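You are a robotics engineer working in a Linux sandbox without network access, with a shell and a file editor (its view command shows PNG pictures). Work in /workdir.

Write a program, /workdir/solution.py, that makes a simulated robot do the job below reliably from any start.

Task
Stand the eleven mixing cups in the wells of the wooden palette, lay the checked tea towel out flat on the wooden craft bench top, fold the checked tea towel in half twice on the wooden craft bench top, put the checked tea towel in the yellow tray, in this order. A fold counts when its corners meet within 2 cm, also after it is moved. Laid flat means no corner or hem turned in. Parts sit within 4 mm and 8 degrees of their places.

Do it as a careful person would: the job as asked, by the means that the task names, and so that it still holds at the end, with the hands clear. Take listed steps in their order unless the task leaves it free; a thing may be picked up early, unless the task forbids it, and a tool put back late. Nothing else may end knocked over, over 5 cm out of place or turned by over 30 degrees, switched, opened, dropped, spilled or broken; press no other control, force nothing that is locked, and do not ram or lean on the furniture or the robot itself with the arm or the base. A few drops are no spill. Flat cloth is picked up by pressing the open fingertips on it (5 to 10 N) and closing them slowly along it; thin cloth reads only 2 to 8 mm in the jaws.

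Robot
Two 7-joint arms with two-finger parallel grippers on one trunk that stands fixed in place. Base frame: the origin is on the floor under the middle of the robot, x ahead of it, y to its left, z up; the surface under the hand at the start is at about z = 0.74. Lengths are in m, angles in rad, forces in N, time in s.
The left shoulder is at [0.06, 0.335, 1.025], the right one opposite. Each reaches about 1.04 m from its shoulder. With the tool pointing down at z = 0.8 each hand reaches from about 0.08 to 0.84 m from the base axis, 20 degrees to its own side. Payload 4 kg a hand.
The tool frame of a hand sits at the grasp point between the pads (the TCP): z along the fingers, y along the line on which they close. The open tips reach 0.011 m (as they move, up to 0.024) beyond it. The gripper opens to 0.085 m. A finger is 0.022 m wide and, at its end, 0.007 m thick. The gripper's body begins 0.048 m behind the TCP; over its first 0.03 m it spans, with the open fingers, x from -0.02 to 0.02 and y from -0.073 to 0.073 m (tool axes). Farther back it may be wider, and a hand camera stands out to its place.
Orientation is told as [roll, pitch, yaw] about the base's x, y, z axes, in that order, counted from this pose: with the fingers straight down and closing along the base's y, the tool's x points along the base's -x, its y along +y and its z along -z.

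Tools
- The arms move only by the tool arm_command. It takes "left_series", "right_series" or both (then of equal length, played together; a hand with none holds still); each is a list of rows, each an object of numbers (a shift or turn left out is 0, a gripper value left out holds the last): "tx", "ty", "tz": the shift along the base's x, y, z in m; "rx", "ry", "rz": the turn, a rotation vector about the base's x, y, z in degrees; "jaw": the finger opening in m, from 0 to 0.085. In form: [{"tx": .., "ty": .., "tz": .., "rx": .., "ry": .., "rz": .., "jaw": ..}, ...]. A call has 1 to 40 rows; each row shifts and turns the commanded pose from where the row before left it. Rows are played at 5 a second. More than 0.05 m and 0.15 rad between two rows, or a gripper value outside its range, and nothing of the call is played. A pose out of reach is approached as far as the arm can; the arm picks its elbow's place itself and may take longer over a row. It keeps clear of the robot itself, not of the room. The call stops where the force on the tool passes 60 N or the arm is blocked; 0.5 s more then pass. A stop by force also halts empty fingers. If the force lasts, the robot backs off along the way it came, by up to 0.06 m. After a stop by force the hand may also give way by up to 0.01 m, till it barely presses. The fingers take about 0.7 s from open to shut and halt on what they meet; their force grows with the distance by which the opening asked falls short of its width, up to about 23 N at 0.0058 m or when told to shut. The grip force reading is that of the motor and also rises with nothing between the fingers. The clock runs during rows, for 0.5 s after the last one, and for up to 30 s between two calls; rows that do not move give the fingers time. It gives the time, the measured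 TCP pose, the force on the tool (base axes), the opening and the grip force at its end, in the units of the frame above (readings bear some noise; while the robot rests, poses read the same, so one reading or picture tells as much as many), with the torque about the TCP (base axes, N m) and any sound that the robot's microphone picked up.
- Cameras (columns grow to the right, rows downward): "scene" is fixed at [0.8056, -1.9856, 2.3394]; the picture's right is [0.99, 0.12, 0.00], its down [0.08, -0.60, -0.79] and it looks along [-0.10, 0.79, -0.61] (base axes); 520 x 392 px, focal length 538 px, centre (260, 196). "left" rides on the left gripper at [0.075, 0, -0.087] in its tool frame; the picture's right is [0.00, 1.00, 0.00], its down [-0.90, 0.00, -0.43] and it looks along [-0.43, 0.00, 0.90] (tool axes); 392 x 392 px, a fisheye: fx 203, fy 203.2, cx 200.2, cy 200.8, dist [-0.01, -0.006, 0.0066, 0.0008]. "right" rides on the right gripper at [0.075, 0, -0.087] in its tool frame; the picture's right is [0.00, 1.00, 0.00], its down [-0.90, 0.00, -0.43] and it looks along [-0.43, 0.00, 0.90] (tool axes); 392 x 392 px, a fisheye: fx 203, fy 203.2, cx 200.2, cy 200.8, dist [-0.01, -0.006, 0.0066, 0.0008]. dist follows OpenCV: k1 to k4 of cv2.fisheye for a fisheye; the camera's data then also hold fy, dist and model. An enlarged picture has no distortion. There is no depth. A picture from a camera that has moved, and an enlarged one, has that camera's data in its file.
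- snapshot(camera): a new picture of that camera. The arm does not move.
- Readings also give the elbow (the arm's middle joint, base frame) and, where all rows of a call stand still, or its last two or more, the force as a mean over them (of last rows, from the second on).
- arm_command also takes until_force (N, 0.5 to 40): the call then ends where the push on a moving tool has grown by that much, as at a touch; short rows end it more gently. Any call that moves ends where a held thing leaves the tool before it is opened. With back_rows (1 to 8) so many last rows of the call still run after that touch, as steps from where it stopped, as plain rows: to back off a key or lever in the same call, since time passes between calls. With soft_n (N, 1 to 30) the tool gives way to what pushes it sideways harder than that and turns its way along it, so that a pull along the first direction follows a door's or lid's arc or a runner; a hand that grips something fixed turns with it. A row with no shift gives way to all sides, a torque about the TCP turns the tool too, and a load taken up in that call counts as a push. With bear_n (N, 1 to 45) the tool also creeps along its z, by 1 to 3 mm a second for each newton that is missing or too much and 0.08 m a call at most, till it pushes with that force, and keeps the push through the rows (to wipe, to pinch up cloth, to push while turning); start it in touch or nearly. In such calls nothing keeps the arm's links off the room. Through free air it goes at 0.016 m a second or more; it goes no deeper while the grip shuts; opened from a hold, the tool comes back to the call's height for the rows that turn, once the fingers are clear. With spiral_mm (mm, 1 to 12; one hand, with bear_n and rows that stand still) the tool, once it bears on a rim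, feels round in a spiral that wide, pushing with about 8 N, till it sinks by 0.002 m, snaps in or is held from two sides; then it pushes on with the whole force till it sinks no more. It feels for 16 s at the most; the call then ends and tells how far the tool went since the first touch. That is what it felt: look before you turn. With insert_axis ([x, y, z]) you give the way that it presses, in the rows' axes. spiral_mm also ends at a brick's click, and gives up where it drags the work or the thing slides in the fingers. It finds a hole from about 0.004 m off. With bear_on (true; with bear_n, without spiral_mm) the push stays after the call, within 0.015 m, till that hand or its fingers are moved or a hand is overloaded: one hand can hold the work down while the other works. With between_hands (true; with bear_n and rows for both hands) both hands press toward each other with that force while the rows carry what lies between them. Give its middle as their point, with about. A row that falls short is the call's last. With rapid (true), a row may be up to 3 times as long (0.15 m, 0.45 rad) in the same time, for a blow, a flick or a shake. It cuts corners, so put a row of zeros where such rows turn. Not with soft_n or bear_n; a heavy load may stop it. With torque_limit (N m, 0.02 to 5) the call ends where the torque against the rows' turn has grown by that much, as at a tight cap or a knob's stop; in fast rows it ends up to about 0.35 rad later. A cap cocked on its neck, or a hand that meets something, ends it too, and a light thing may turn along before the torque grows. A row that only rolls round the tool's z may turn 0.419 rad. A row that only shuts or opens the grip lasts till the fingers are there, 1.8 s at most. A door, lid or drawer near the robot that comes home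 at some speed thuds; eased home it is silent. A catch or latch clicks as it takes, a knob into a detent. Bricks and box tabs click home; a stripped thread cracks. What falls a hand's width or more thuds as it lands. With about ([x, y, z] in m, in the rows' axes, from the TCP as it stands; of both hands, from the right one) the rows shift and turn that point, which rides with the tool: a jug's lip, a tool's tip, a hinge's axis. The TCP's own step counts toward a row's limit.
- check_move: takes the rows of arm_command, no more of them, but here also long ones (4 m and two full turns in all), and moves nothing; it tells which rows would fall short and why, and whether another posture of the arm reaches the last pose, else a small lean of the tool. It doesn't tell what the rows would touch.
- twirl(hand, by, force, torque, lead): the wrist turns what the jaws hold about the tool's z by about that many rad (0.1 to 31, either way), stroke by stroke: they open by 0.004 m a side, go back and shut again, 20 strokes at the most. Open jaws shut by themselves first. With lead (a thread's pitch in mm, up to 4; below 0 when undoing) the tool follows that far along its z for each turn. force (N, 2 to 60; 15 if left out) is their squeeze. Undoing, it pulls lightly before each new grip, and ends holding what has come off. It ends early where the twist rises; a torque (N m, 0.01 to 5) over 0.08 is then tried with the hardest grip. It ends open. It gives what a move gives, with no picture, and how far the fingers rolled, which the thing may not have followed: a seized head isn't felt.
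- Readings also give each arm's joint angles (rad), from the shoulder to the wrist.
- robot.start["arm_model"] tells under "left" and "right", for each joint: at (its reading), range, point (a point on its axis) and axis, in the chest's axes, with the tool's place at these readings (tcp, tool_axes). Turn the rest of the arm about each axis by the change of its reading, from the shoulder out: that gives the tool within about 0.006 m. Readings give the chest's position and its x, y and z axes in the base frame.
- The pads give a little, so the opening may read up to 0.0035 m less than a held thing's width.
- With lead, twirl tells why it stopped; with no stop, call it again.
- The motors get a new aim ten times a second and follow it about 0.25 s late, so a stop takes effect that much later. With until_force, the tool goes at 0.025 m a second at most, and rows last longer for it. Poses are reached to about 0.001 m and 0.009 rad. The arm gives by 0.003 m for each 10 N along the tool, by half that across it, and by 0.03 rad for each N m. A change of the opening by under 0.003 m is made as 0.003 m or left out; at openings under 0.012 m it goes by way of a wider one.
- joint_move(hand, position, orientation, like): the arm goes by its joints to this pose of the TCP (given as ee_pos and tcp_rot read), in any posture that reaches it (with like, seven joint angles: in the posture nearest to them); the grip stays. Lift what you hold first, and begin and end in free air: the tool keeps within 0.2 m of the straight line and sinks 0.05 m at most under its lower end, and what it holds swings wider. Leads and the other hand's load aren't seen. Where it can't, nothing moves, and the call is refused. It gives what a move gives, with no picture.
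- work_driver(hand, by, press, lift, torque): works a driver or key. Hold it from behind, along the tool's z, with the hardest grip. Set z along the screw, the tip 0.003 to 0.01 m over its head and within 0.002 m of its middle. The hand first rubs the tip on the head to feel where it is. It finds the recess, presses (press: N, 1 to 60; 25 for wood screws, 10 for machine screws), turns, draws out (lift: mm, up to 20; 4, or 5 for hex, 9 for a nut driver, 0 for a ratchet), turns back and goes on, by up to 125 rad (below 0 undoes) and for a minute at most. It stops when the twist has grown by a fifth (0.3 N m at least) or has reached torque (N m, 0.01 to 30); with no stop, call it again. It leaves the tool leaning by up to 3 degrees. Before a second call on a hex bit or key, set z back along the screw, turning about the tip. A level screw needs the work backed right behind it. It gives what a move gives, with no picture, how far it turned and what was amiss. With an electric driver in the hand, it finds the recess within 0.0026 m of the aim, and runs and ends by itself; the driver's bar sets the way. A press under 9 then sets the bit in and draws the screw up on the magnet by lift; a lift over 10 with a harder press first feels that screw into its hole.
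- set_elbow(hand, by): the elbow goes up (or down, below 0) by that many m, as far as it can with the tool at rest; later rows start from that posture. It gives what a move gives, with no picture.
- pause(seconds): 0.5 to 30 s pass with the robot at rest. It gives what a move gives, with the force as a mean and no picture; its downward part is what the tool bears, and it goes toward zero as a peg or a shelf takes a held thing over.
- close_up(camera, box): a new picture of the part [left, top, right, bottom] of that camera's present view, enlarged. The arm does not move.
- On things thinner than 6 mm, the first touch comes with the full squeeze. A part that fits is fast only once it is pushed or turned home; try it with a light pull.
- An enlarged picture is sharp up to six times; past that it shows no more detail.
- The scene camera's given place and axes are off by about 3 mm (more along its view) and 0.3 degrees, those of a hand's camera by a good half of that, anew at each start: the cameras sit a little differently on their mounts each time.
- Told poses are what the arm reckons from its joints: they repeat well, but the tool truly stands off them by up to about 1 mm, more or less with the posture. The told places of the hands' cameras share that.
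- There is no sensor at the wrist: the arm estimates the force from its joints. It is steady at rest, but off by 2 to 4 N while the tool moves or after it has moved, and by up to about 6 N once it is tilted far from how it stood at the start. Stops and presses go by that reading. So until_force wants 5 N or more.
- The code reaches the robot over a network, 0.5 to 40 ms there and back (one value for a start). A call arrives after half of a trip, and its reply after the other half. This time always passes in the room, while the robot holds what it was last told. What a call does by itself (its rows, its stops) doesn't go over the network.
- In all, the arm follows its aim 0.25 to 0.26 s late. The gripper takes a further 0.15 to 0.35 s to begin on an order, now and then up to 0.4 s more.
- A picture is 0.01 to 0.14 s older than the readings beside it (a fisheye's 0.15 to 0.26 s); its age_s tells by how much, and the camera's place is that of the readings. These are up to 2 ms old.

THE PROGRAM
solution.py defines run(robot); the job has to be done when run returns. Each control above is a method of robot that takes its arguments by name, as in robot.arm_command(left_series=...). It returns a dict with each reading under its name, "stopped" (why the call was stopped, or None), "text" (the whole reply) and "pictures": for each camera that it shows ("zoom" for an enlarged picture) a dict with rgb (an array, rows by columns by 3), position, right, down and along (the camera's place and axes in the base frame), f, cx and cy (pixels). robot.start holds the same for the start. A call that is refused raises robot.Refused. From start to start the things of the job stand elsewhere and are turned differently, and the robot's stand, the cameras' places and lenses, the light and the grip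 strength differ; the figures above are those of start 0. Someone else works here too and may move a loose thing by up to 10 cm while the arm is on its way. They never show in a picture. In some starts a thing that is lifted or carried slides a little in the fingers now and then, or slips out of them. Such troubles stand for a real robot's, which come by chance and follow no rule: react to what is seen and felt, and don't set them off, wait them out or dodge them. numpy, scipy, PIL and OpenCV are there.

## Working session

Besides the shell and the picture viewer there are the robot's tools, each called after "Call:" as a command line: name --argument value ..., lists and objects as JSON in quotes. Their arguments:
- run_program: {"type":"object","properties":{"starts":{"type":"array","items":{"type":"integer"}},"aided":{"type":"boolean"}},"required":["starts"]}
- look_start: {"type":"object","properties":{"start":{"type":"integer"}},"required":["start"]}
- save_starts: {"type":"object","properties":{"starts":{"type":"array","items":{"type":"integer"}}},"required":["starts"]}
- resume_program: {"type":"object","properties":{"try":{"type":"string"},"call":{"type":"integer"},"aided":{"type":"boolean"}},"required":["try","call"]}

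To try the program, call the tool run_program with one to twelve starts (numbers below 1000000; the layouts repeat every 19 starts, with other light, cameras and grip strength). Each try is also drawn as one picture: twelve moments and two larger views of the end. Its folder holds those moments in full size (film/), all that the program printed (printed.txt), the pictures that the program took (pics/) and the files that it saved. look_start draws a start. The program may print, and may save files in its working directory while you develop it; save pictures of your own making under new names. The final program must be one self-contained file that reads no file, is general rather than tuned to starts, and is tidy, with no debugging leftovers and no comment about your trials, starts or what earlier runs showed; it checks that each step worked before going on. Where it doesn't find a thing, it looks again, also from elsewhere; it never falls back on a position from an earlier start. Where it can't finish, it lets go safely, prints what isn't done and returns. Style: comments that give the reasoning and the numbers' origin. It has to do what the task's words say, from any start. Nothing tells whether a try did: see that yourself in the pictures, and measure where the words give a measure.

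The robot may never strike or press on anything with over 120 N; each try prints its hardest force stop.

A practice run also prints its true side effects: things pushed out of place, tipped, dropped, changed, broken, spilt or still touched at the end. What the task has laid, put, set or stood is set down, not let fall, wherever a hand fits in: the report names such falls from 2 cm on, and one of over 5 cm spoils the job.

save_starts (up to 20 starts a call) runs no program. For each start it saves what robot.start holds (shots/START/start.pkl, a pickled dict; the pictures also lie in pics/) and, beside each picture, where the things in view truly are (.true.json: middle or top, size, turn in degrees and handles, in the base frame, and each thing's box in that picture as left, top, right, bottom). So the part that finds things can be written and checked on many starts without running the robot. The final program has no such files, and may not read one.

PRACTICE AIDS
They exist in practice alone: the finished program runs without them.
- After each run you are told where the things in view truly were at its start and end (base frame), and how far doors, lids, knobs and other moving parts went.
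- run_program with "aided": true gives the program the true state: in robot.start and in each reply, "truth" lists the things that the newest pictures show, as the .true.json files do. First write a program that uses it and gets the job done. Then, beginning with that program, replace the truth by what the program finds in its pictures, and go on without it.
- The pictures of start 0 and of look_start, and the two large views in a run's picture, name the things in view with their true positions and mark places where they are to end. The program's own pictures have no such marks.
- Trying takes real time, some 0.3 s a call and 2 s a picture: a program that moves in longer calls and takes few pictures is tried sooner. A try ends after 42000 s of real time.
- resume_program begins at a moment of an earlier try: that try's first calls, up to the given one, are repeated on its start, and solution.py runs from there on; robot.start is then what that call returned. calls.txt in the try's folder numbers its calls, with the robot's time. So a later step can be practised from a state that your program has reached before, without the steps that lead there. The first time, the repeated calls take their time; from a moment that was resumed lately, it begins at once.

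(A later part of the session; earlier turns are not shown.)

```bash
cd /workdir; cat src/p7*
```

```text
# ----------------------------------------------------------------------------------------
# Handling the towel
# ----------------------------------------------------------------------------------------

PINCH_FORCE = 9       # the upper end of the 5 to 10 N that flat cloth wants
PLEAT_OPENING = 0.04  # a narrower pinch raises too little cloth, a wider one bunches it
CORNER_INSET = 0.035  # a corner pinched within 2.5 cm of its point may stay creased for good
LEAST_SPAN = 0.21     # at 0.185 m the two cameras touch
LEAST_CLEARANCE = 0.015
HEM_FLAP = 0.052      # from the hem to the inner finger; the outer one is just on the cloth


@dataclass
class Lane:
    """The free strip of bench between the board and the tray."""
    edge_x: float
    right_y: float
    tray: Rectangle

    @property
    def left_y(self):
        return self.tray.corners[:, 1].min()

    @property
    def middle(self):
        return np.array([self.place(TOWEL_LENGTH)[0], (self.right_y + self.left_y) / 2])

    def place(self, depth):
        """Where the flat towel's centre belongs if it measures `depth` along x: clear of the
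        bench's edge and the robot, within reach of upright hands, and next to the board."""
        spare = (TOWEL_LENGTH - depth) / 4
        return np.array([max(self.edge_x + 0.025, 0.36) + spare + depth / 2,
                         self.right_y + 0.04 + TOWEL_LENGTH / 2])

    def has_room(self, point):
        """Whether a finger can come down here, on the bench or in the tray."""
        in_lane = self.right_y + 0.01 < point[1] < self.left_y + 0.1 and point[0] > self.edge_x + 0.008
        from_tray = self.tray.outside(point)
        return from_tray < -0.018 or (in_lane and from_tray > 0.015)


@dataclass
class Grip:
    """Where a hand pinches up a pleat."""
    hand: str
    point: np.ndarray
    along: np.ndarray   # the pleat's direction; the cloth hangs straight if it faces the other hand
    inward: np.ndarray  # from the hem into the cloth; zero where there is no hem to go by
    opening: float
    flap: float = 0.0   # the cloth between the hem and the inner finger
    heading: float = None  # if the hand is to keep it; else it turns to face the other hand
    lean: int = 0       # towards the heading, as far as the reach allows
    top: float = 0.0    # how high the cloth may be piled there
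    travel: tuple = (0.0, 0.0)  # how far it is to slide, for which it needs reach too

    @classmethod
    def on_hem(cls, hand, hem_point, along, cloth_point, opening, flap):
        """One finger behind the other as seen from the hem."""
        inward = np.sign(cross(along, cloth_point - hem_point)) * direction(bearing(along) + 90)
        return cls(hand, hem_point + (flap - opening / 2) * inward, along, inward, opening, flap)

    @classmethod
    def on_tip(cls, hand, tip, inward, depth=0.055, opening=0.055):
        """Crosswise, this far in from a tip. Wide open, it takes hold of any number of layers."""
        return cls(hand, tip.point + depth * inward, inward, np.zeros(2), opening, top=0.1 * depth)

    @classmethod
    def on_corner(cls, hand, corner, inset):
        if not corner.real:
            return cls.on_tip(hand, corner, corner.inward, 0.05)
        along, across = corner.hems
        return cls.on_hem(hand, corner.point + inset * along, along, corner.point + across,
                          PLEAT_OPENING, HEM_FLAP)

    def fingers(self):
        """Where the two open tips come down."""
        out = (self.opening + FINGER_THICKNESS) / 2 * direction(bearing(self.along) + 90)
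        return self.point + [out, -out]

    def headings(self):
        """The heading for pinching, and the one that turns the pleat to the other hand. The
        camera goes on the inner side unless the wrist's range of 175 degrees forbids it."""
        if self.heading is not None:
            return self.heading, self.heading
        for flip in (0, 180):
            facing = (flip - 90) * SIDE[self.hand]
            heading = wrap(bearing(self.along) + flip, facing)
            if abs(heading - azimuth(self.hand, self.point)) < 155:
                break
        return heading, facing

    def pose(self, height):
        """With the open tips this high over the bench. Both tips must press alike, so the hand
        may lean only about the line on which they close."""
        heading = self.headings()[0]
        for lean in sorted(range(-30, 35, 5), key=lambda lean: abs(lean - self.lean)):
            z = BENCH_Z + height + FINGER_WIDTH / 2 * abs(direction(lean)[1])
            pose = tool_pose(at_height(self.point, z), heading, lean, offset=(0, 0, tip_length(self.opening)))
            if in_reach(self.hand, pose) and in_reach(self.hand, shifted(pose, *self.travel)):
                return pose
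        raise Trouble(f"the {self.hand} hand cannot pinch at {np.round(self.point, 2)}")

    def ramp(self, width=0.0, height=0.002, tilt=0.0):
        """Tilted outwards, with the tip of the lower finger this high over the grip's point."""
        roll = Rotation.from_rotvec(tilt * np.cross(at_height(self.inward, 0), UP), degrees=True)
        axes = roll.as_matrix() @ tool_axes(tool_pose(np.zeros(3), self.heading, self.lean))
        corner = np.abs(axes[2, :2]) @ (FINGER_WIDTH / 2, FINGER_THICKNESS)
        tip = 0.0, -np.sign(axes[2, 1]) * width / 2, tip_length(width)
        return pose_of(at_height(self.point, BENCH_Z + height + corner) - axes @ tip, axes, self.heading)

    def moved(self, shift, turn=0.0, **changes):
        along, inward = (direction(bearing(axis) + turn) for axis in (self.along, self.inward))
        return replace(self, point=self.point + shift, along=along, inward=inward,
                       heading=self.heading + turn, **changes)


class Ridge:
    """A pleat right across the towel, which both hands move as one piece and lay along a way."""

    def __init__(self, grips, way):
        self.grips, self.way = grips, way
        self.middle = (grips[0].point + grips[1].point) / 2
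        # It turns square to the way; in doubt so that the left hand comes to the left.
        angle = wrap(bearing(grips[0].point - grips[1].point), 90)
        self.turn = wrap(bearing(way) + 90, 90 + 0.7 * (angle - 90), 180) - angle

    def pose(self, grip, middle, height, tilt=0.0, turned=1.0):
        """At a station: the middle between the fingertips, their height, how far the crest is
        tilted forwards, and how much of the turn is made."""
        turn = Rotation.from_euler("z", turned * self.turn, degrees=True)
        roll = Rotation.from_rotvec(tilt * np.cross(UP, at_height(self.way, 0)), degrees=True)
        axes = (roll * turn).as_matrix() @ tool_axes(tool_pose(np.zeros(3), grip.heading, grip.lean))
        corner = FINGER_WIDTH / 2 * abs(axes[2, 0])
        tip = at_height(middle, BENCH_Z + height + corner) + turn.apply(at_height(grip.point - self.middle, 0))
        return pose_of(tip - axes @ SHUT_TIP, axes, grip.heading + turned * self.turn)

    def paths(self, stations):
        return {grip.hand: [self.pose(grip, *station) for station in stations] for grip in self.grips}

    def can_follow(self, stations):
        """The last joint ends at 175 degrees, and it must spin where the wrist is nearly straight."""
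        for station in stations:
            poses = {grip.hand: self.pose(grip, *station) for grip in self.grips}
            bends, twists = np.transpose([wrist_angles(hand, pose) for hand, pose in poses.items()])
            if bends.min() < 10 or np.abs(twists).max() > 155 or clearance(poses) < LEAST_CLEARANCE \
                    or not all(in_reach(hand, pose) for hand, pose in poses.items()):
                return False
        return True


class ClothHands:
    """What the hands can do with the towel."""

    def __init__(self, eyes, lane):
        self.eyes, self.arms, self.lane = eyes, eyes.arms, lane
        self.held = {}
        self.track = lane.middle[1]  # the y between the hands while they hold the towel spread
        self.drawn = None  # the way in which it was drawn out, if one hand put it down last

    def rest(self, hand):
        self.arms.move({hand: resting_pose(hand, -90 * SIDE[hand])}, rapid=True)

    def look(self, spot=None, height=0.43, z=CLOTH_Z):
        """A sharp top view of the whole towel, which is searched for if it is not at the spot.
        The right camera is the calibrated one, but only the left one gets over the tray."""
        lane = self.lane
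        search = [lane.middle, lane.tray.centre, lane.middle - [0, 0.3], lane.middle + [0.2, 0]]
        spot = search.pop(0) if spot is None else spot
        for centred in (False, True):
            view = None
            while view is None:
                hand = "left" if spot[1] > lane.left_y - 0.05 else "right"
                hand = OTHER[hand] if hand in self.held else hand
                poses = {hand: viewing_pose(hand, spot, height, -90 * SIDE[hand])}
                if not self.held:
                    poses[OTHER[hand]] = resting_pose(OTHER[hand], 90 * SIDE[hand])
                self.arms.move(poses, jaw=JAW_MAX, rapid=True)
                pictures = [self.eyes.snapshot(hand)]
                try:
                    view = TowelView(pictures, (lane.edge_x - 0.02, spot[1] - 0.4),
                                     (1.0, spot[1] + 0.4), lane.edge_x)
                except OutOfSight:
                    if self.held or not search:
                        raise
                    spot = search.pop(0)
            low, high = view.edge.min(axis=0) - 0.025, view.edge.max(axis=0) + 0.025
            if self.held or centred or not view.cut_off.any():
                break
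            spot = (low + high + view.edge[view.cut_off].mean(axis=0)) / 3
        pictures += self.eyes.tiles(hand, low, high, z)
        view = TowelView(pictures, low, high, lane.edge_x, z)
        dev_towel(view, pictures, lane)  # DEV
        return view

    def can_pinch(self, grips, onward=None):
        """Whether the hands can take these grips, and go on along paths."""
        try:
            paths = {grip.hand: [grip.pose(0.09), grip.pose(0.0)] for grip in grips}
        except Trouble:
            return False
        poses = {hand: self.arms.aim[hand] for hand in self.held}
        poses.update({hand: path[-1] for hand, path in paths.items()})
        if len(poses) == 2 and clearance(poses) < LEAST_CLEARANCE:
            return False
        for hand, path in (onward or {}).items():
            paths[hand] += path
        fingers = np.vstack([grip.fingers() for grip in grips])
        return all(map(self.lane.has_room, fingers)) and self.arms.can_move(paths)

    def approach(self, grips):
        self.arms.move({grip.hand: grip.pose(0.09) for grip in grips}, rapid=True,
                       jaw={grip.hand: grip.opening for grip in grips})
        self.arms.move({grip.hand: [grip.pose(grip.top + height) for height in (0.025, 0.012, 0.005)]
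                        for grip in grips})

    def slide(self, grips, *shifts):
        """Press the open tips on the cloth and slide it: it clings to them better than to the
        bench. Each of the shifts holds one vector for each grip, counted from its start."""
        self.approach(grips)
        hands = [grip.hand for grip in grips]
        self.arms.set_jaws(hands, *[grips[0].opening] * 3, bear_n=6)
        self.arms.move({hand: [shifted(self.arms.aim[hand], *shift) for shift in path]
                        for hand, *path in zip(hands, *shifts)}, step=0.015, bear_n=6)
        log('slid', [self.arms.force(h) for h in hands])  # DEV
        self.arms.shift(hands, z=0.08)

    def press_tip(self, corner):
        """Stroke the shut fingers outwards over a corner whose tip stands up, and press it down."""
        hand = "left" if corner.point[1] > self.lane.middle[1] else "right"
        grip = Grip(hand, corner.point + 0.032 * corner.inward, direction(bearing(corner.inward) + 90),
                    np.zeros(2), 0.0, travel=-0.024 * corner.inward)
        log('== press', corner.point)  # DEV
        self.rest(OTHER[hand])
        if self.can_pinch([grip]):
            self.approach([grip])
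            self.arms.shift([hand], *grip.travel, step=0.006)
            self.arms.set_jaws([hand], 0, 0, 0, bear_n=6)
            log('pressed', self.arms.force(hand), self.tip(hand))  # DEV
            self.arms.shift([hand], z=0.08)

    def gather(self, grips, gap):
        """Press the open tips on the cloth and shut them slowly to a gap. At a hem the hand moves
        inward as they shut, so that the inner finger stands still and pins the towel where it lies."""
        arms = self.arms
        self.approach(grips)
        steps = round((max(grip.opening for grip in grips) - gap) / 0.005)
        pressing = 6 + round(max(grip.top for grip in grips) / 0.003)  # it creeps 3 mm a row
        series = {}
        for grip in grips:
            widths = np.linspace(grip.opening, gap, steps + 1)[1:]
            # A row without any shift would wait a second for the fingers.
            shift = at_height(grip.inward * grip.opening / 2 / steps, -0.0001)
            closing = [dict(zip(ROW_KEYS, shift.tolist()), jaw=width) for width in widths.tolist()]
            series[f"{grip.hand}_series"] = [{"jaw": grip.opening}] * pressing + closing + [{"jaw": gap}] * 3
        stopped = arms.call("arm_command", **series, bear_n=PINCH_FORCE)["stopped"]
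        for grip in grips:
            arms.resync(grip.hand)
        log('pinched', [(g.hand, g.point, arms.opening(g.hand), arms.force(g.hand), arms.aim[g.hand][2]) for g in grips])  # DEV
        if stopped:
            self.let_go(grip.hand for grip in grips)
            raise Slipped(stopped)

    def pinch(self, grips):
        """Take up a pleat with each grip."""
        arms = self.arms
        self.gather(grips, 0.0)
        self.held.update({grip.hand: grip for grip in grips})
        self.check_hold(0.0013)
        arms.shift([grip.hand for grip in grips], z=0.02, step=0.011)
        log('  lifted', [arms.opening(g.hand) for g in grips])  # DEV
        self.check_hold(0.0013)
        self.drawn = np.zeros(2)

    def check_hold(self, least=0.0005):
        """A full pleat keeps the jaws 1.5 mm or more apart; empty, they read 0."""
        for hand in self.held:
            if self.arms.opening(hand) < least:
                raise Slipped(f"the {hand} hand holds no cloth")

    def let_go(self, hands):
        hands = list(hands)
        self.arms.set_jaws(hands, 0.055)
        for hand in hands:
            self.held.pop(hand, None)
        self.arms.shift(hands, z=0.08, step=0.025)

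    def holding_pose(self, hand, xy, height):
        return reaching_pose(hand, at_height(xy, BENCH_Z + height), self.held[hand].headings()[1], SHUT_TIP)

    def side_by_side(self, span, *stations):
        """Paths of both hands, a span apart, through stations given as (x, height)."""
        return {hand: [self.holding_pose(hand, (x, self.track + SIDE[hand] * span / 2), height)
                       for x, height in stations] for hand in HANDS}

    def plan_ridge(self, ends, opening, way, stations, left_flip):
        """How to hold a ridge at its two ends: with the hands as upright as they can be if they
        are to take it through the stations without touching each other. A hand's flip is 1 with
        its camera towards the other hand, else -1."""
        for leans in sorted(itertools.product(range(0, 40, 10), repeat=2), key=np.linalg.norm):
            for order, *flips in itertools.product((1, -1), [left_flip], (1, -1)):
                grips = []
                for hand, point, lean, flip in zip(HANDS, ends[::order], leans, flips):
                    along = flip * unit(np.mean(ends, axis=0) - point)
                    heading = wrap(bearing(along), azimuth(hand, point))
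                    grips.append(Grip(hand, point, along, np.zeros(2), opening, heading=heading, lean=flip * lean))
                ridge = Ridge(grips, way)
                if ridge.can_follow([(ridge.middle, 0, 0, 0), *stations]) \
                        and self.can_pinch(grips, ridge.paths(stations)):
                    log('  ridge', [(g.hand, g.point, round(g.heading), g.lean) for g in grips])  # DEV
                    return ridge
        raise Trouble("the two hands find no room on the towel")

    def clamp(self, ridge, stations):
        """Take a fold by its faces. The stations lead from above it down to the bench in front
        of it, on till it lies between the fingers, and on while they shut."""
        arms, opening = self.arms, ridge.grips[0].opening
        arms.move(ridge.paths(stations[:1]), jaw=opening, rapid=True)
        arms.move(ridge.paths(stations[1:-2]), step=0.008)
        hand_shot(arms, 'left', 'in', (110, 150, 290, 330)); log_towel('in')  # DEV
        for station, width in zip(stations[-2:], (0.6 * opening, 0.2 * opening)):
            arms.move(ridge.paths([station]), jaw=width)
        arms.set_jaws(HANDS, 0, 0)
        self.held = {grip.hand: grip for grip in ridge.grips}
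        hand_shot(arms, 'left', 'shut', (110, 150, 290, 330)); log('clamped', [(arms.opening(h), arms.force(h)) for h in HANDS]); log_towel('shut')  # DEV
        self.check_hold(0.0013)

    def carry(self, ridge, stations):
        self.arms.move(ridge.paths(stations), step=0.02)
        log('  tips', [self.tip(h) for h in self.held], [self.arms.opening(h) for h in self.held]); log_towel('carried')  # DEV
        self.check_hold()

    def leave(self, ways):
        """Open the jaws a little and draw each hand off along its way, so that what it held tips over that way."""
        self.arms.set_jaws(ways, 0.03)
        self.held = {}
        self.arms.move({hand: [shifted(self.arms.aim[hand], *ahead * way, up)
                               for ahead, up in ((0.04, 0.025), (0.06, 0.09))] for hand, way in ways.items()}, step=0.015)

    def take_edge(self, grip, tilt, height, advance):
        """Take something that stands off the bench by its faces. The tilted hand slides its lower
        finger under it, and goes on by `advance` and up to a height as the jaws shut. They follow
        later than the arm, so they are told a row earlier."""
        arms, hand = self.arms, grip.hand

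        def pose(short, width, above):
            return grip.moved(-short * grip.inward).ramp(width, above, tilt)

        entry = advance + 0.03
        arms.move({hand: pose(entry, grip.opening, 0.03)}, jaw=grip.opening)
        arms.move({hand: pose(entry, grip.opening, 0.0)}, step=0.008); hand_shot(arms, hand, 'before', (60, 90, 340, 330))  # DEV
        arms.move({hand: [pose(short, grip.opening, 0.0) for short in (entry, advance)]}, step=0.008)
        hand_shot(arms, hand, 'under', (60, 90, 340, 330)); log_towel('under')  # DEV
        shares = np.linspace(1, 0, round(grip.opening / 0.005) + 1)
        arms.move({hand: [pose(share * advance, share * grip.opening, (1 - share) * height) for share in shares]},
                  jaw=shares[1:] * grip.opening)
        arms.set_jaws([hand], 0)
        self.held[hand] = grip
        log('shut', hand, arms.opening(hand), arms.force(hand), self.tip(hand)); hand_shot(arms, hand, 'shut', (60, 90, 340, 330)); log_towel()  # DEV
        self.check_hold(0.0013)

    def take_corner(self, hand, point, inward):
        """Take all layers of a flat corner by their faces. No finger is thin enough to slide
        under them, so the other hand first gathers them into an arch, which raises the tip."""
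        across = direction(bearing(inward) + 90)
        arch = Grip(OTHER[hand], point + 0.08 * inward, inward, np.zeros(2), JAW_MAX, heading=bearing(inward), lean=-25)
        grip = Grip(hand, point + 0.045 * inward, across, inward, 0.06, heading=bearing(across))
        self.arms.move({hand: grip.moved(-0.06 * inward).ramp(grip.opening, 0.03, 45)}, jaw=grip.opening)
        self.gather([arch], 0.04)
        hand_shot(self.arms, arch.hand, 'arch', (60, 90, 340, 330)); log_towel('arch')  # DEV
        self.take_edge(grip, 45, 0.02, 0.03)
        self.arms.shift([arch.hand], *0.03 * inward, 0.07, step=0.02)
        self.arms.move({hand: grip.moved(-0.005 * inward).ramp(0.0, 0.003, 15)}, step=0.01)
        hand_shot(self.arms, hand, 'down', (60, 90, 340, 330)); log_towel('down')  # DEV

    def tip(self, hand):
        pose = self.arms.pose(hand)
        return pose[:3] + tool_axes(pose) @ SHUT_TIP

    def span(self):
        return np.linalg.norm(self.tip("left") - self.tip("right"))

    def diagonal(self, hand):
        """The far and the near end of a hand's longest way across the lane."""
        side, y = SIDE[hand], self.lane.middle[1]
        return np.array([[0.74, y - 0.13 * side], [max(self.lane.edge_x + 0.03, 0.33), y + 0.22 * side]])

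    def trail(self, hand):
        """Let the towel hang from one hand, so that a corner is lowest, and draw it across the
        lane on a shallow slope: friction rolls that corner out flat. Returns the way drawn."""
        start, end = self.diagonal(hand)
        clear = TOWEL_DIAGONAL + 0.01
        self.arms.move({hand: [self.holding_pose(hand, self.lane.middle, 0.3),
                               self.holding_pose(hand, start, clear)]})
        log_towel('hang')  # DEV
        self.arms.move({hand: [self.holding_pose(hand, start, clear - 0.06),
                               self.holding_pose(hand, (start + end) / 2, 0.28),
                               self.holding_pose(hand, end, 0.13)]}, step=0.035)
        self.check_hold()
        return start, end

    def put_down(self, hand):
        """Draw the towel out on the bench at its full length, and let go."""
        far, near = self.diagonal(hand)
        self.arms.move({hand: [self.holding_pose(hand, near, 0.34),
                               self.holding_pose(hand, far + 0.1 * (near - far), 0.03)]})
        self.let_go([hand])
        self.drawn = unit(far - near)

    def hang(self, way, span):
        """Lift the towel clear with both hands, at the place from which it will be laid. The
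        hands swing into line about their middle, so that they keep their distance."""
        middle = self.lane.middle[0]
        top = (middle - 0.24 if way > 0 else middle + 0.27, TOWEL_LENGTH)
        paths = self.side_by_side(span, (middle, 0.25), top)
        halfway = {hand: (self.arms.aim[hand] + paths[hand][0]) / 2 for hand in HANDS}
        apart = (halfway["left"] - halfway["right"])[:3]
        for hand in HANDS:
            paths[hand].insert(0, shifted(halfway[hand], *SIDE[hand] * (span * unit(apart) - apart) / 2))
        self.arms.move(paths)
        self.check_hold()

    def stretch(self, way):
        """Hang the towel and draw it taut; returns a span at which it is just slack again."""
        self.hang(way, max(self.span() - 0.015, LEAST_SPAN))
        more = (TOWEL_DIAGONAL - self.span()) / 2
        self.arms.move({hand: self.holding_pose(hand, self.tip(hand)[:2] + [0, SIDE[hand] * more], TOWEL_LENGTH)
                        for hand in HANDS}, step=0.005, until_force=6)
        log('  stretched', self.span(), self.arms.force('left'), self.arms.force('right')); log_towel()  # DEV
        self.check_hold()
        return max(self.span() - 0.012, LEAST_SPAN)

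    def draw_over_edge(self, span, depth):
        """Let the lower hem hang 4 cm below the bench top and draw it up over the near edge,
        which catches and opens a tip that is tucked under too tightly to roll out."""
        edge, low = self.lane.edge_x, depth - HEM_FLAP - 0.045
        out = (edge - 0.028, low + 0.07)
        drawing = self.side_by_side(span, out, (out[0], low), (edge + 0.035, low), (edge + 0.15, low + 0.01))
        if self.arms.can_move(drawing):
            log('== edge')  # DEV
            self.arms.move(self.side_by_side(span, out), step=0.02)
            self.check_hold()
            self.arms.move(drawing, step=0.01)

    def lay(self, way, span, depth, end):
        """Lay down the towel, which hangs `depth` low, while the hands move to x = `end`: away
        from the robot (way 1) or towards it (way -1)."""
        start, _, z = self.tip("left")
        if all(grip.flap for grip in self.held.values()):  # going back a little spreads the flap
            last = [(end + way * 0.02, 0.028), (end + way * 0.01, 0.012), (end - way * 0.008, 0.004)]
        else:  # a corner may dangle under a hand, and is not to be creased
            last = [(end - way * 0.03, 0.03), (end, 0.018)]
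        self.arms.move(self.side_by_side(span, (start, min(depth - 0.02, z - BENCH_Z)), *last), step=0.03)
        log_towel('laid')  # DEV
        self.check_hold()
        self.let_go(HANDS)
```

```bash
cd /workdir; cat src/p8* src/p9*
```

```text
# ----------------------------------------------------------------------------------------
# Spreading and folding
# ----------------------------------------------------------------------------------------

SMOOTHING = 0.07  # rolls out a hem that is tucked under by half of that
FOLD_DRAG = 0.10  # how much further the hands go than the hanging halves are long
PLEAT_HEIGHT = 0.4 * PLEAT_OPENING
PACKET_SIZE = (TOWEL_LENGTH / 2, TOWEL_WIDTH / 2)
FLAT_MISFIT = 0.18  # at a corner; one with its very tip turned in has 0.28 or more
TIME_LIMIT = 2400   # s; the job takes about 850 s, and folding afresh 350 s more


def lies_flat(view, misfit):
    """Whether all of the towel shows, each corner has its pattern and each hem its full length."""
    if not view.is_open:
        return False
    points = np.array([corner.point for corner in view.outer_corners])
    sides = np.sort(np.linalg.norm(np.roll(points, -1, axis=0) - points, axis=1))
    short = np.max(np.repeat([TOWEL_WIDTH, TOWEL_LENGTH], 2) - sides)
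    log('sides', view.share, sides, [round(corner.misfit, 2) for corner in view.outer_corners])  # DEV
    return short < misfit / 20 and max(corner.misfit for corner in view.outer_corners) < misfit


def first_in_reach(hands, options):
    """The first set of grips that the hands can take."""
    return next(filter(hands.can_pinch, options), None)


def hem_grips(hem):
    """The ways to take a hem's ends with the arms uncrossed. For a hem that runs away from the
    robot, the arm on its side of the lane has the most room at the near end."""
    chord, middle = hem.ends[0].point - hem.ends[1].point, hem.ends[0].point + hem.ends[1].point
    order = 1 if chord[1] - 0.3 * np.sign(middle[1]) * chord[0] > 0 else -1
    # A short stretch ends before the corner, so that its second end needs no inset.
    insets = CORNER_INSET, np.clip(hem.length - CORNER_INSET - LEAST_SPAN, 0, CORNER_INSET)
    for step in (order, -order):
        grips = [Grip.on_corner(*hold) for hold in zip(HANDS, hem.ends[::step], insets[::step])]
        apart = grips[0].point - grips[1].point
        if apart[1] > -0.3 * hem.length and np.linalg.norm(apart) > LEAST_SPAN - 0.005:
            yield grips


def way_to_lay(grips):
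    """The way that leaves the same side of the towel up, so that the held hem falls forward."""
    left, right = grips
    return 1 if cross(left.point - right.point, left.inward + right.inward) > 0 else -1


def lay_by_hem(hands, hem, grips, over_edge=False):
    """Hung by one hem, the towel falls open, and it is then drawn on to the bench. All of it
    comes to lie flat but for the hem in the hands."""
    left, right = grips
    way = 1 if over_edge else way_to_lay(grips)
    span = max(np.linalg.norm(left.point - right.point) - 0.004, LEAST_SPAN)
    # Where the hands hold only a part of the hem, the rest needs room beyond its second end.
    rest_side = np.sign((hem.ends[1].point - hem.ends[0].point) @ (left.point - right.point))
    hands.track = hands.lane.place(TOWEL_WIDTH)[1] - rest_side * hem.flat * (TOWEL_LENGTH - hem.length) / 3
    log('== by hem', round(span,3), way, [(g.opening, g.flap) for g in grips])  # DEV
    hands.pinch(grips)
    if left.flap and right.flap:
        hands.hang(way, span)
    else:  # a crumpled end may hide any length of hem
        span = hands.stretch(way)
    depth = TOWEL_WIDTH if span > TOWEL_WIDTH - 0.02 else TOWEL_LENGTH
    if over_edge:
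        hands.draw_over_edge(span, depth)
    beyond = depth / 2 + SMOOTHING - max(left.flap, right.flap)
    hands.lay(way, span, depth, hands.lane.place(depth)[0] + way * beyond)


def lay_afresh(hands, view, misses, mendings):
    """Lay the towel by its best hem within reach, or after a miss by the next best; returns
    whether there is one. If it lay flat but for a corner, it goes over the bench's edge. A
    picture does not tell to which side a tip is turned in, so the sides take turns."""
    options = [(hem, grips) for hem in view.hems[misses % 3:] for grips in hem_grips(hem)]
    if view.is_open:
        options.sort(key=lambda option: (not view.is_whole(option[0]),
                                         way_to_lay(option[1]) != (-1) ** mendings))
    for hem, grips in options:
        if hands.can_pinch(grips):
            lay_by_hem(hands, hem, grips, view.is_open and view.is_whole(hem))
            return True
    return False


def smooth(hands, view, flat):
    """Slide a nearly flat towel by the hem that lies best, so that the opposite one trails and
    rolls out; unlike a pinch, this leaves no crease. Returns whether it could be done."""
    if view.share < 0.62:
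        return False
    for hem in view.hems:
        if not hem.flat or abs(hem.ends[0].hems[0][1]) < 0.9:
            continue
        breadth, depth = (TOWEL_LENGTH, TOWEL_WIDTH)[::1 if hem.length > 6.2 * CHECK else -1]
        along, across = hem.ends[0].hems
        square = np.array([[0, np.sign(along[1])], [np.sign(across[0]), 0]])
        goal = hands.lane.place(depth) - np.array([breadth, depth]) / 2 @ square
        if hem.length < breadth - 0.01:  # it must be laid again, which is easiest where it is
            goal[1] = hem.ends[0].point[1]
        pull = (hem.ends[0].point - goal) @ square[1]
        if flat and pull < 0:
            continue
        if not flat:
            goal -= max(SMOOTHING - 0.01 - pull, 0) * square[1]
        along = unit(hem.ends[1].point - hem.ends[0].point)
        turn = np.transpose([along, unit(across - across @ along * along)]) @ square
        grips = first_in_reach(hands, (
            [replace(grip, travel=goal + (grip.point - hem.ends[0].point) @ turn - grip.point)
             for grip in grips] for grips in hem_grips(hem)))
        if grips and goal[0] > hands.lane.edge_x:
            log('== smooth', round(hem.length/CHECK,1), goal - hem.ends[0].point)  # DEV
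            shifts = np.array([grip.travel for grip in grips])
            hands.slide(grips, shifts / 2 - 0.025 * square[0], shifts)
            return True
    return False


def take_heap(hands, view, misses):
    """By the tip that most likely is a corner, or after a miss by the next best."""
    def merit(tip):
        jut = tip.point - view.centre
        trailed = 0 if untouched else -jut @ hands.drawn
        return 0.3 * tip.real - 0.15 * tip.misfit + np.linalg.norm(jut) + trailed

    log('== unravel', misses)  # DEV
    # The heap as it was found hides its corners up to 6 cm in from its tips. A narrow pinch
    # takes only the top layer, so that the rest can fall open, but it may miss.
    untouched = hands.drawn is None
    opening = PLEAT_OPENING + 0.015 * (misses % 2)
    if not untouched and not misses: opening = dev_choice('tipw')  # DEV
    options = [[Grip.on_tip(hand, tip, unit(view.centre - tip.point), 0.09 if untouched else 0.05, opening)]
               for tip in sorted(view.corners, key=merit, reverse=True)
               for hand in (HANDS if tip.point[1] > view.centre[1] else HANDS[::-1])]
    grips = first_in_reach(hands, options[misses % 6 // 2 * 2:] + options)
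    if not grips:
        raise Trouble("no tip of the towel is within reach")
    hands.rest(OTHER[grips[0].hand])
    hands.pinch(grips)


def unravel(hands):
    """Make the towel in one hand show a hem. Its lowest point is a corner, and stretched
    between the hand and that corner it drops two more corners, with their hems. If it hangs
    too short for two hands, it is put down, to be taken by that corner next."""
    (first,) = hands.held
    start, end = hands.trail(first)
    try:
        tips = hands.look((start + end) / 2, 0.33).corners
    except OutOfSight:
        tips = []
    tips.sort(key=lambda tip: tip.point @ unit(end - start) - 0.05 * tip.real)
    options = [Grip.on_tip(OTHER[first], tip, tip.inward, 0.055 - 0.01 * tip.real) for tip in tips[:2]]
    grips = first_in_reach(hands, ([grip] for grip in options if np.linalg.norm(
        at_height(grip.point, BENCH_Z) - hands.tip(first)) > LEAST_SPAN))
    if grips:
        hands.pinch(grips)
        hands.track = hands.lane.middle[1]
        hands.lay(1, hands.stretch(1), TOWEL_WIDTH, hands.lane.middle[0] + 0.13)
    else:
        log('== short', len(tips))  # DEV
        hands.rest(OTHER[first])
        hands.put_down(first)


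def recover(hands):
    """After a failed step, free the hands. Returns whether the towel had to be put down."""
    for hand in sorted(hands.held, key=hands.arms.opening):
        if hands.arms.opening(hand) < 0.0005 or len(hands.held) == 2 or hands.tip(hand)[2] < BENCH_Z + 0.05:
            hands.let_go([hand])
    hanging = list(hands.held)
    for hand in hanging:
        hands.rest(OTHER[hand])
        hands.put_down(hand)
    for hand in filter(hands.arms.is_flipped, HANDS):
        log('FLIPPED', hand)  # DEV
        hands.arms.go_home(hand)
    return bool(hanging)


def spread(hands):
    """Get the towel flat and into its place, and return the view of it."""
    misses = slides = mendings = 0
    pressed = False
    while hands.arms.time < TIME_LIMIT and misses < 12:
        try:
            if recover(hands):
                misses = 0
            view = hands.look()
            raised = [corner for corner in view.corners
                      if corner.real and view.shortfall(corner.point) > 0.0045]
            if view.is_open and raised and not pressed:
                pressed = True
                for corner in raised:
                    hands.press_tip(corner)
                continue
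            # The very tip of a corner may keep a crease that no laying takes out.
            flat = lies_flat(view, FLAT_MISFIT + np.interp(mendings, [0, 5, 8], [0, 0.07, 0.2]))
            if flat:
                depth = sum(view.box.size) - view.box.leftward[1]
                if np.linalg.norm(view.centre - hands.lane.place(depth)) < 0.03 or slides > 2:
                    return view
            else: dev_budget()  # DEV
            slides += 1
            if (flat or slides <= 1 + view.is_open) and smooth(hands, view, flat):
                continue
            slides, pressed = 0, False
            if not lay_afresh(hands, view, misses, mendings):
                take_heap(hands, view, misses)
                unravel(hands)
            misses, mendings = 0, mendings + view.is_open
        except Trouble as trouble:
            report(trouble)
            misses += 1
    raise Trouble("the towel does not lie flat")


def fold_once(hands, sheet):
    """Lift the towel by the centre line across its length, so that the halves hang against each
    other, and lay them down together: no hem is touched, and the pinched ridge becomes the fold.
    The strip comes to lie from left to right, straight before the robot, where both arms reach
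    all of it."""
    inset, tilt, way = 0.04, 20, direction(0)
    ends = np.array([sheet.find((TOWEL_LENGTH / 2, across)) for across in (inset, TOWEL_WIDTH - inset)])
    line, hanging = ends.mean(axis=0), TOWEL_LENGTH / 2 - PLEAT_HEIGHT
    end = np.array([max(hands.lane.edge_x + 0.025, 0.37) + hanging, 0.0])
    start = end - (hanging + FOLD_DRAG) * way
    log('== fold 1', round(sheet.view.box.angle), (1000 * (ends - sheet.view.box.centre) @ sheet.axes[0]).round())  # DEV
    lifting = [(line + (0.15 + 0.85 * share) * (start - line), hanging + 0.035, share * tilt, share)
               for share in np.linspace(0, 1, 5)]
    # The way sets out shallow, so that the hems are brushed backwards as they touch and do not buckle.
    laying = [(point, height, tilt) for point, height in (
        (start + 0.02 * way, hanging + 0.006), (start + 0.08 * way, hanging - 0.025),
        (end - 0.05 * way, 0.03), (end - 0.025 * way, 0.012), (end, 0.006))]
    ridge = hands.plan_ridge(ends, PLEAT_OPENING, way, lifting + laying, 1)
    hands.pinch(ridge.grips)
    hands.carry(ridge, lifting)
    hands.carry(ridge, laying)
    hands.leave(dict.fromkeys(HANDS, way))
    # The half that hung behind lies on top. Counted from its other end, a hem's pattern is reversed.
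    senses = [np.sign(direction(bearing(axis) + ridge.turn).sum()) for axis in sheet.axes]
    strip = replace(sheet, stripes=sheet.stripes * senses, size=sheet.size / (2, 1))
    return strip.seen_in(hands.look(end - (hanging - TOWEL_LENGTH / 4) * way, 0.35, CLOTH_Z + LAYER))


def fold_again(hands, strip):
    """Carry the strip's left end over on to its right end, so that the fold faces the tray. Both
    hands hold that end by its faces: a pinch would shift one layer against the other."""
    def hems(place):
        """The strip's two ends at a place; where the layers differ, those that stick out."""
        u, v = strip.axes @ (strip.view.edge - place).T
        return np.percentile(v[np.abs(u) < 0.012], [15, 85])

    away, left = strip.axes
    near = strip.view.centre + np.percentile((strip.view.edge - strip.view.centre) @ away, 10) * away
    ends = hems(near + 0.025 * away)
    log('== fold 2', near + ends[1] * left, ends)  # DEV
    hands.arms.move({"left": tool_pose(at_height(strip.view.centre, BENCH_Z + 0.2), -45, -25)})
    hands.take_corner("right", near + ends[1] * left, unit(away - left))
    strip = strip.seen_in(hands.look(strip.view.centre, 0.35, CLOTH_Z + LAYER))
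    view, (away, left) = strip.view, strip.axes
    far = view.centre + (np.percentile((view.edge - view.centre) @ away, 90) - 0.015) * away
    far += (hems(far - 0.015 * away)[0] + TOWEL_WIDTH - 0.028) * left
    try:
        hands.take_edge(Grip("left", far, -left, -away, 0.035, heading=bearing(-left)), 28, 0.0, 0.008)
    except Slipped as trouble:
        report(trouble)
        hands.let_go(["left"])
        hands.pinch([Grip("left", far + 0.002 * away, -left, -away, 0.035, heading=bearing(-left))])
        hand_shot(hands.arms, 'left', 'pinch', (60, 90, 340, 330))  # DEV
    corner = hands.tip("right")[:2]
    ways = {"left": TOWEL_WIDTH - 2 * 0.028, "right": -2 * hems(corner)[0] - np.ptp(ends)}
    log('ways', ways, corner, far)  # DEV
    # On a triangular path the lifted half hangs slack, and does not pull at the other.
    stations = ((0.15, 0.04, 0.3, 15, 12), (0.5, 0.118, 0.5, 0, 20), (0.85, 0.045, 0.85, -4, 8), (1.0, 0.01, 1.0, -5, 0))
    paths = {hand: [replace(grip, point=hands.tip(hand)[:2])
                    .moved(-share * ways[hand] * left, turned * 2 * wrap(bearing(-left) - bearing(grip.inward)),
                           lean=-SIDE[hand] * lean).ramp(0.0, height, tilt)
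                    for share, height, turned, tilt, lean in stations] for hand, grip in hands.held.items()}
    hands.arms.move({h: p[:2] for h, p in paths.items()}); hand_shot(hands.arms, 'right', 'top', (20, 40, 380, 330)); log_towel('top'); dump('top', pictures=[hands.eyes.snapshot(h) for h in HANDS]); hand_shot(hands.arms, 'left', 'top', (20, 40, 380, 330)); paths = {h: p[2:] for h, p in paths.items()}  # DEV
    hands.arms.move(paths, step=0.02)
    for h in HANDS: hand_shot(hands.arms, h, 'over', (40, 80, 360, 310))  # DEV
    log_towel('over')  # DEV
    hands.check_hold()
    hands.leave({'left': unit(away - 0.5 * left), 'right': unit(-away - left)})
    packet = replace(strip, stripes=-strip.stripes, size=strip.size / (1, 2))
    return packet.seen_in(hands.look(view.centre - TOWEL_WIDTH / 4 * left, 0.3, CLOTH_Z + 3 * LAYER))


def put_in_tray(hands, view):
    """Take the folded towel by its last fold and draw it low over the rim of the tray, which
    stands next to it: if it hung, its inner layers could slide out. That fold is a loop 2 cm
    high, and tilted fingers get under it and over it, where a pinch would shift the layers."""
    way, extent = view.box.leftward
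    edge, tilt, opening = view.box.centre + extent / 2 * way, 35, 0.03
    log('== carry')  # DEV
    cosine, sine = direction(tilt)

    def wedge(depth, width, height=0.0):
        """The station with the upper fingertips this far in from the edge, the lower ones on the bench."""
        return edge - (depth - width / 2 * cosine) * way, height + (FINGER_THICKNESS + width / 2) * sine, tilt

    depth = dev_choice('depth3')
    taking = [wedge(0.012, opening, 0.06), wedge(0.012, opening),
              *(wedge(depth, share * opening) for share in (1.0, 0.65, 0.3))]
    end = hands.lane.tray.centre + (PACKET_SIZE[1] / 2 - 0.02) * way
    # Upright hands slacken the upper layers, which then ride on the lowest one.
    drawing = [(taking[-1][0], 0.016, 0), (edge, 0.05, 0), (end - 0.08 * way, 0.05, -5),
               (end - 0.02 * way, 0.03, -15), (end, 0.019, -15)]
    ends = edge + (PACKET_SIZE[0] / 2 - 0.033) * np.outer([1, -1], direction(bearing(way) - 90))
    ridge = hands.plan_ridge(ends, opening, way, taking + drawing, -1)
    hands.clamp(ridge, taking)
    hands.carry(ridge, drawing[:3]); hand_shot(hands.arms, 'left', 'over', (70, 100, 330, 360)); drawing = drawing[3:]  # DEV
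    hands.carry(ridge, drawing)
    hands.leave(dict.fromkeys(HANDS, way))
# ----------------------------------------------------------------------------------------
# The job
# ----------------------------------------------------------------------------------------

STEPS = STAND, SPREAD, FOLD, PUT_AWAY = ("stand the cups in the wells", "lay the towel out flat",
                                         "fold the towel twice", "put the towel in the tray")
LANE_WIDTH = TOWEL_LENGTH + 0.12  # at first there may be as little as 0.26 m
CORNER_GAP = 0.0175  # the 2 cm allowed, less the error of measuring it


class TowelJob:
    """The tray is slid aside to make room for the flat towel, and put back afterwards."""

    def __init__(self, eyes, board, edge_x, done):
        self.eyes, self.done = eyes, done
        eyes.arms.move({"right": resting_pose("right", 90)}, rapid=True)
        tray, _ = find_tray(eyes)
        self.lane = Lane(edge_x, board.corners[:, 1].max(), tray)
        self.hands = ClothHands(eyes, self.lane)
        self.tray_home = tray
        left_y = max(self.lane.right_y + LANE_WIDTH, TOWEL_WIDTH / 2 + 0.04)
        spare = max(left_y + TRAY_SIZE[1] / 2 - tray.centre[1], 0)
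        self.tray_aside = Rectangle(tray.centre + [0, spare], 0.0, TRAY_SIZE)

    def may_start_afresh(self):
        return self.eyes.arms.time < TIME_LIMIT - 500

    def move_tray(self, goal):
        recover(self.hands)
        self.hands.rest("right")
        tray, _ = find_tray(self.eyes, self.lane.tray.centre)
        self.lane.tray = slide_tray(self.eyes, tray, goal)

    def check_folds(self, packet):
        """A fold that is amiss cannot be mended. Only if there is no time to spread the towel
        afresh is it put away as it is."""
        self.done.discard(FOLD)
        log('RESULT est', round(1000 * packet.corner_gap(), 1))  # DEV
        if packet.fills_its_size() and packet.corner_gap() < CORNER_GAP:
            self.done.add(FOLD)
        elif self.may_start_afresh():
            raise Trouble("the corners of the folded towel do not meet")

    def check_in_tray(self, packet):
        tray = self.lane.tray
        packet = packet.seen_in(self.hands.look(tray.centre, 0.3, TRAY_FLOOR_Z + 4 * LAYER))
        log('in tray by', tray.outside(packet.view.edge).max())  # DEV
        self.check_folds(packet)
        if tray.outside(packet.view.edge).max() > 0:
            raise Trouble("the towel is not all in the tray")

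    def put_away(self, packet):
        view = packet.view
        beside = [view.box.centre[0], view.edge[:, 1].max() + 0.09 + TRAY_SIZE[1] / 2]
        self.move_tray(Rectangle(np.array(beside), 0.0, TRAY_SIZE))
        for _ in range(3):
            view = self.hands.look(view.centre, 0.3, CLOTH_Z + 3 * LAYER)
            self.check_folds(packet.seen_in(view))
            try:
                put_in_tray(self.hands, view)
                break
            except Slipped as trouble:
                report(trouble)
                recover(self.hands)
        self.check_in_tray(packet)
        self.move_tray(self.tray_home)
        self.check_in_tray(packet)
        self.done.add(PUT_AWAY)

    def attempt(self):
        self.done -= {SPREAD, FOLD}
        self.move_tray(self.tray_aside)
        view = spread(self.hands)
        log('FLAT')  # DEV
        if lies_flat(view, FLAT_MISFIT + 0.07):
            self.done.add(SPREAD)
        strip = fold_once(self.hands, TopLayer.of_flat(view))
        if not strip.fills_its_size():
            raise Trouble("the corners of the first fold do not meet")
        packet = fold_again(self.hands, strip)
        self.check_folds(packet)
        self.put_away(packet)

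    def do(self):
        for _ in range(10):
            try:
                self.attempt()
                return
            except Trouble as trouble:
                if not self.may_start_afresh():
                    print(f"Leaving the towel, because {trouble}.")
                    break
                report(trouble)
        self.done.discard(FOLD)
        self.move_tray(self.tray_home)


def withdraw(arms):
    """Set down whatever a hand may still hold, let go and clear the bench."""
    for hand in HANDS:
        try:
            if arms.opening(hand) > 0.0005 and arms.readings[f"{hand}_gripper_force"] > 5:
                height = arms.aim[hand][2] - BENCH_Z - tip_length(0.0)
                arms.shift([hand], z=0.01 - height, until_force=8)
                arms.set_jaws([hand], arms.opening(hand) + 0.012)
            arms.shift([hand], z=max(BENCH_Z + 0.2 - arms.aim[hand][2], 0.0))
        except Trouble as trouble:
            print(f"The {hand} hand stays where it is, because {trouble}.")


def run(robot):
    eyes = Eyes(Arms(robot))
    done = set()
    try:
        for hand in reversed(HANDS):
            eyes.arms.go_home(hand)
            eyes.balance(hand)
        eyes.arms.move({"left": resting_pose("left")}, rapid=True)
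        cups = CupJob(eyes)
        cups.do()
        dev_cups_result(eyes, cups)  # DEV
        done.add(STAND)
        towel = TowelJob(eyes, cups.board, cups.edge_x, done)
        DEV['towel'] = towel  # DEV
        towel.do()
        towel.hands.rest("left")
        done.discard(STAND)
        cups.do()  # the swinging towel may have brushed one
        dev_cups_result(eyes, cups)  # DEV
        done.add(STAND)
    except Trouble as trouble:
        print(f"Stopping, because {trouble}.")
        log('STOP', trouble)  # DEV
        withdraw(eyes.arms)
    for step in STEPS:
        print(f"{'Done' if step in done else 'NOT done'}: {step}.")
```

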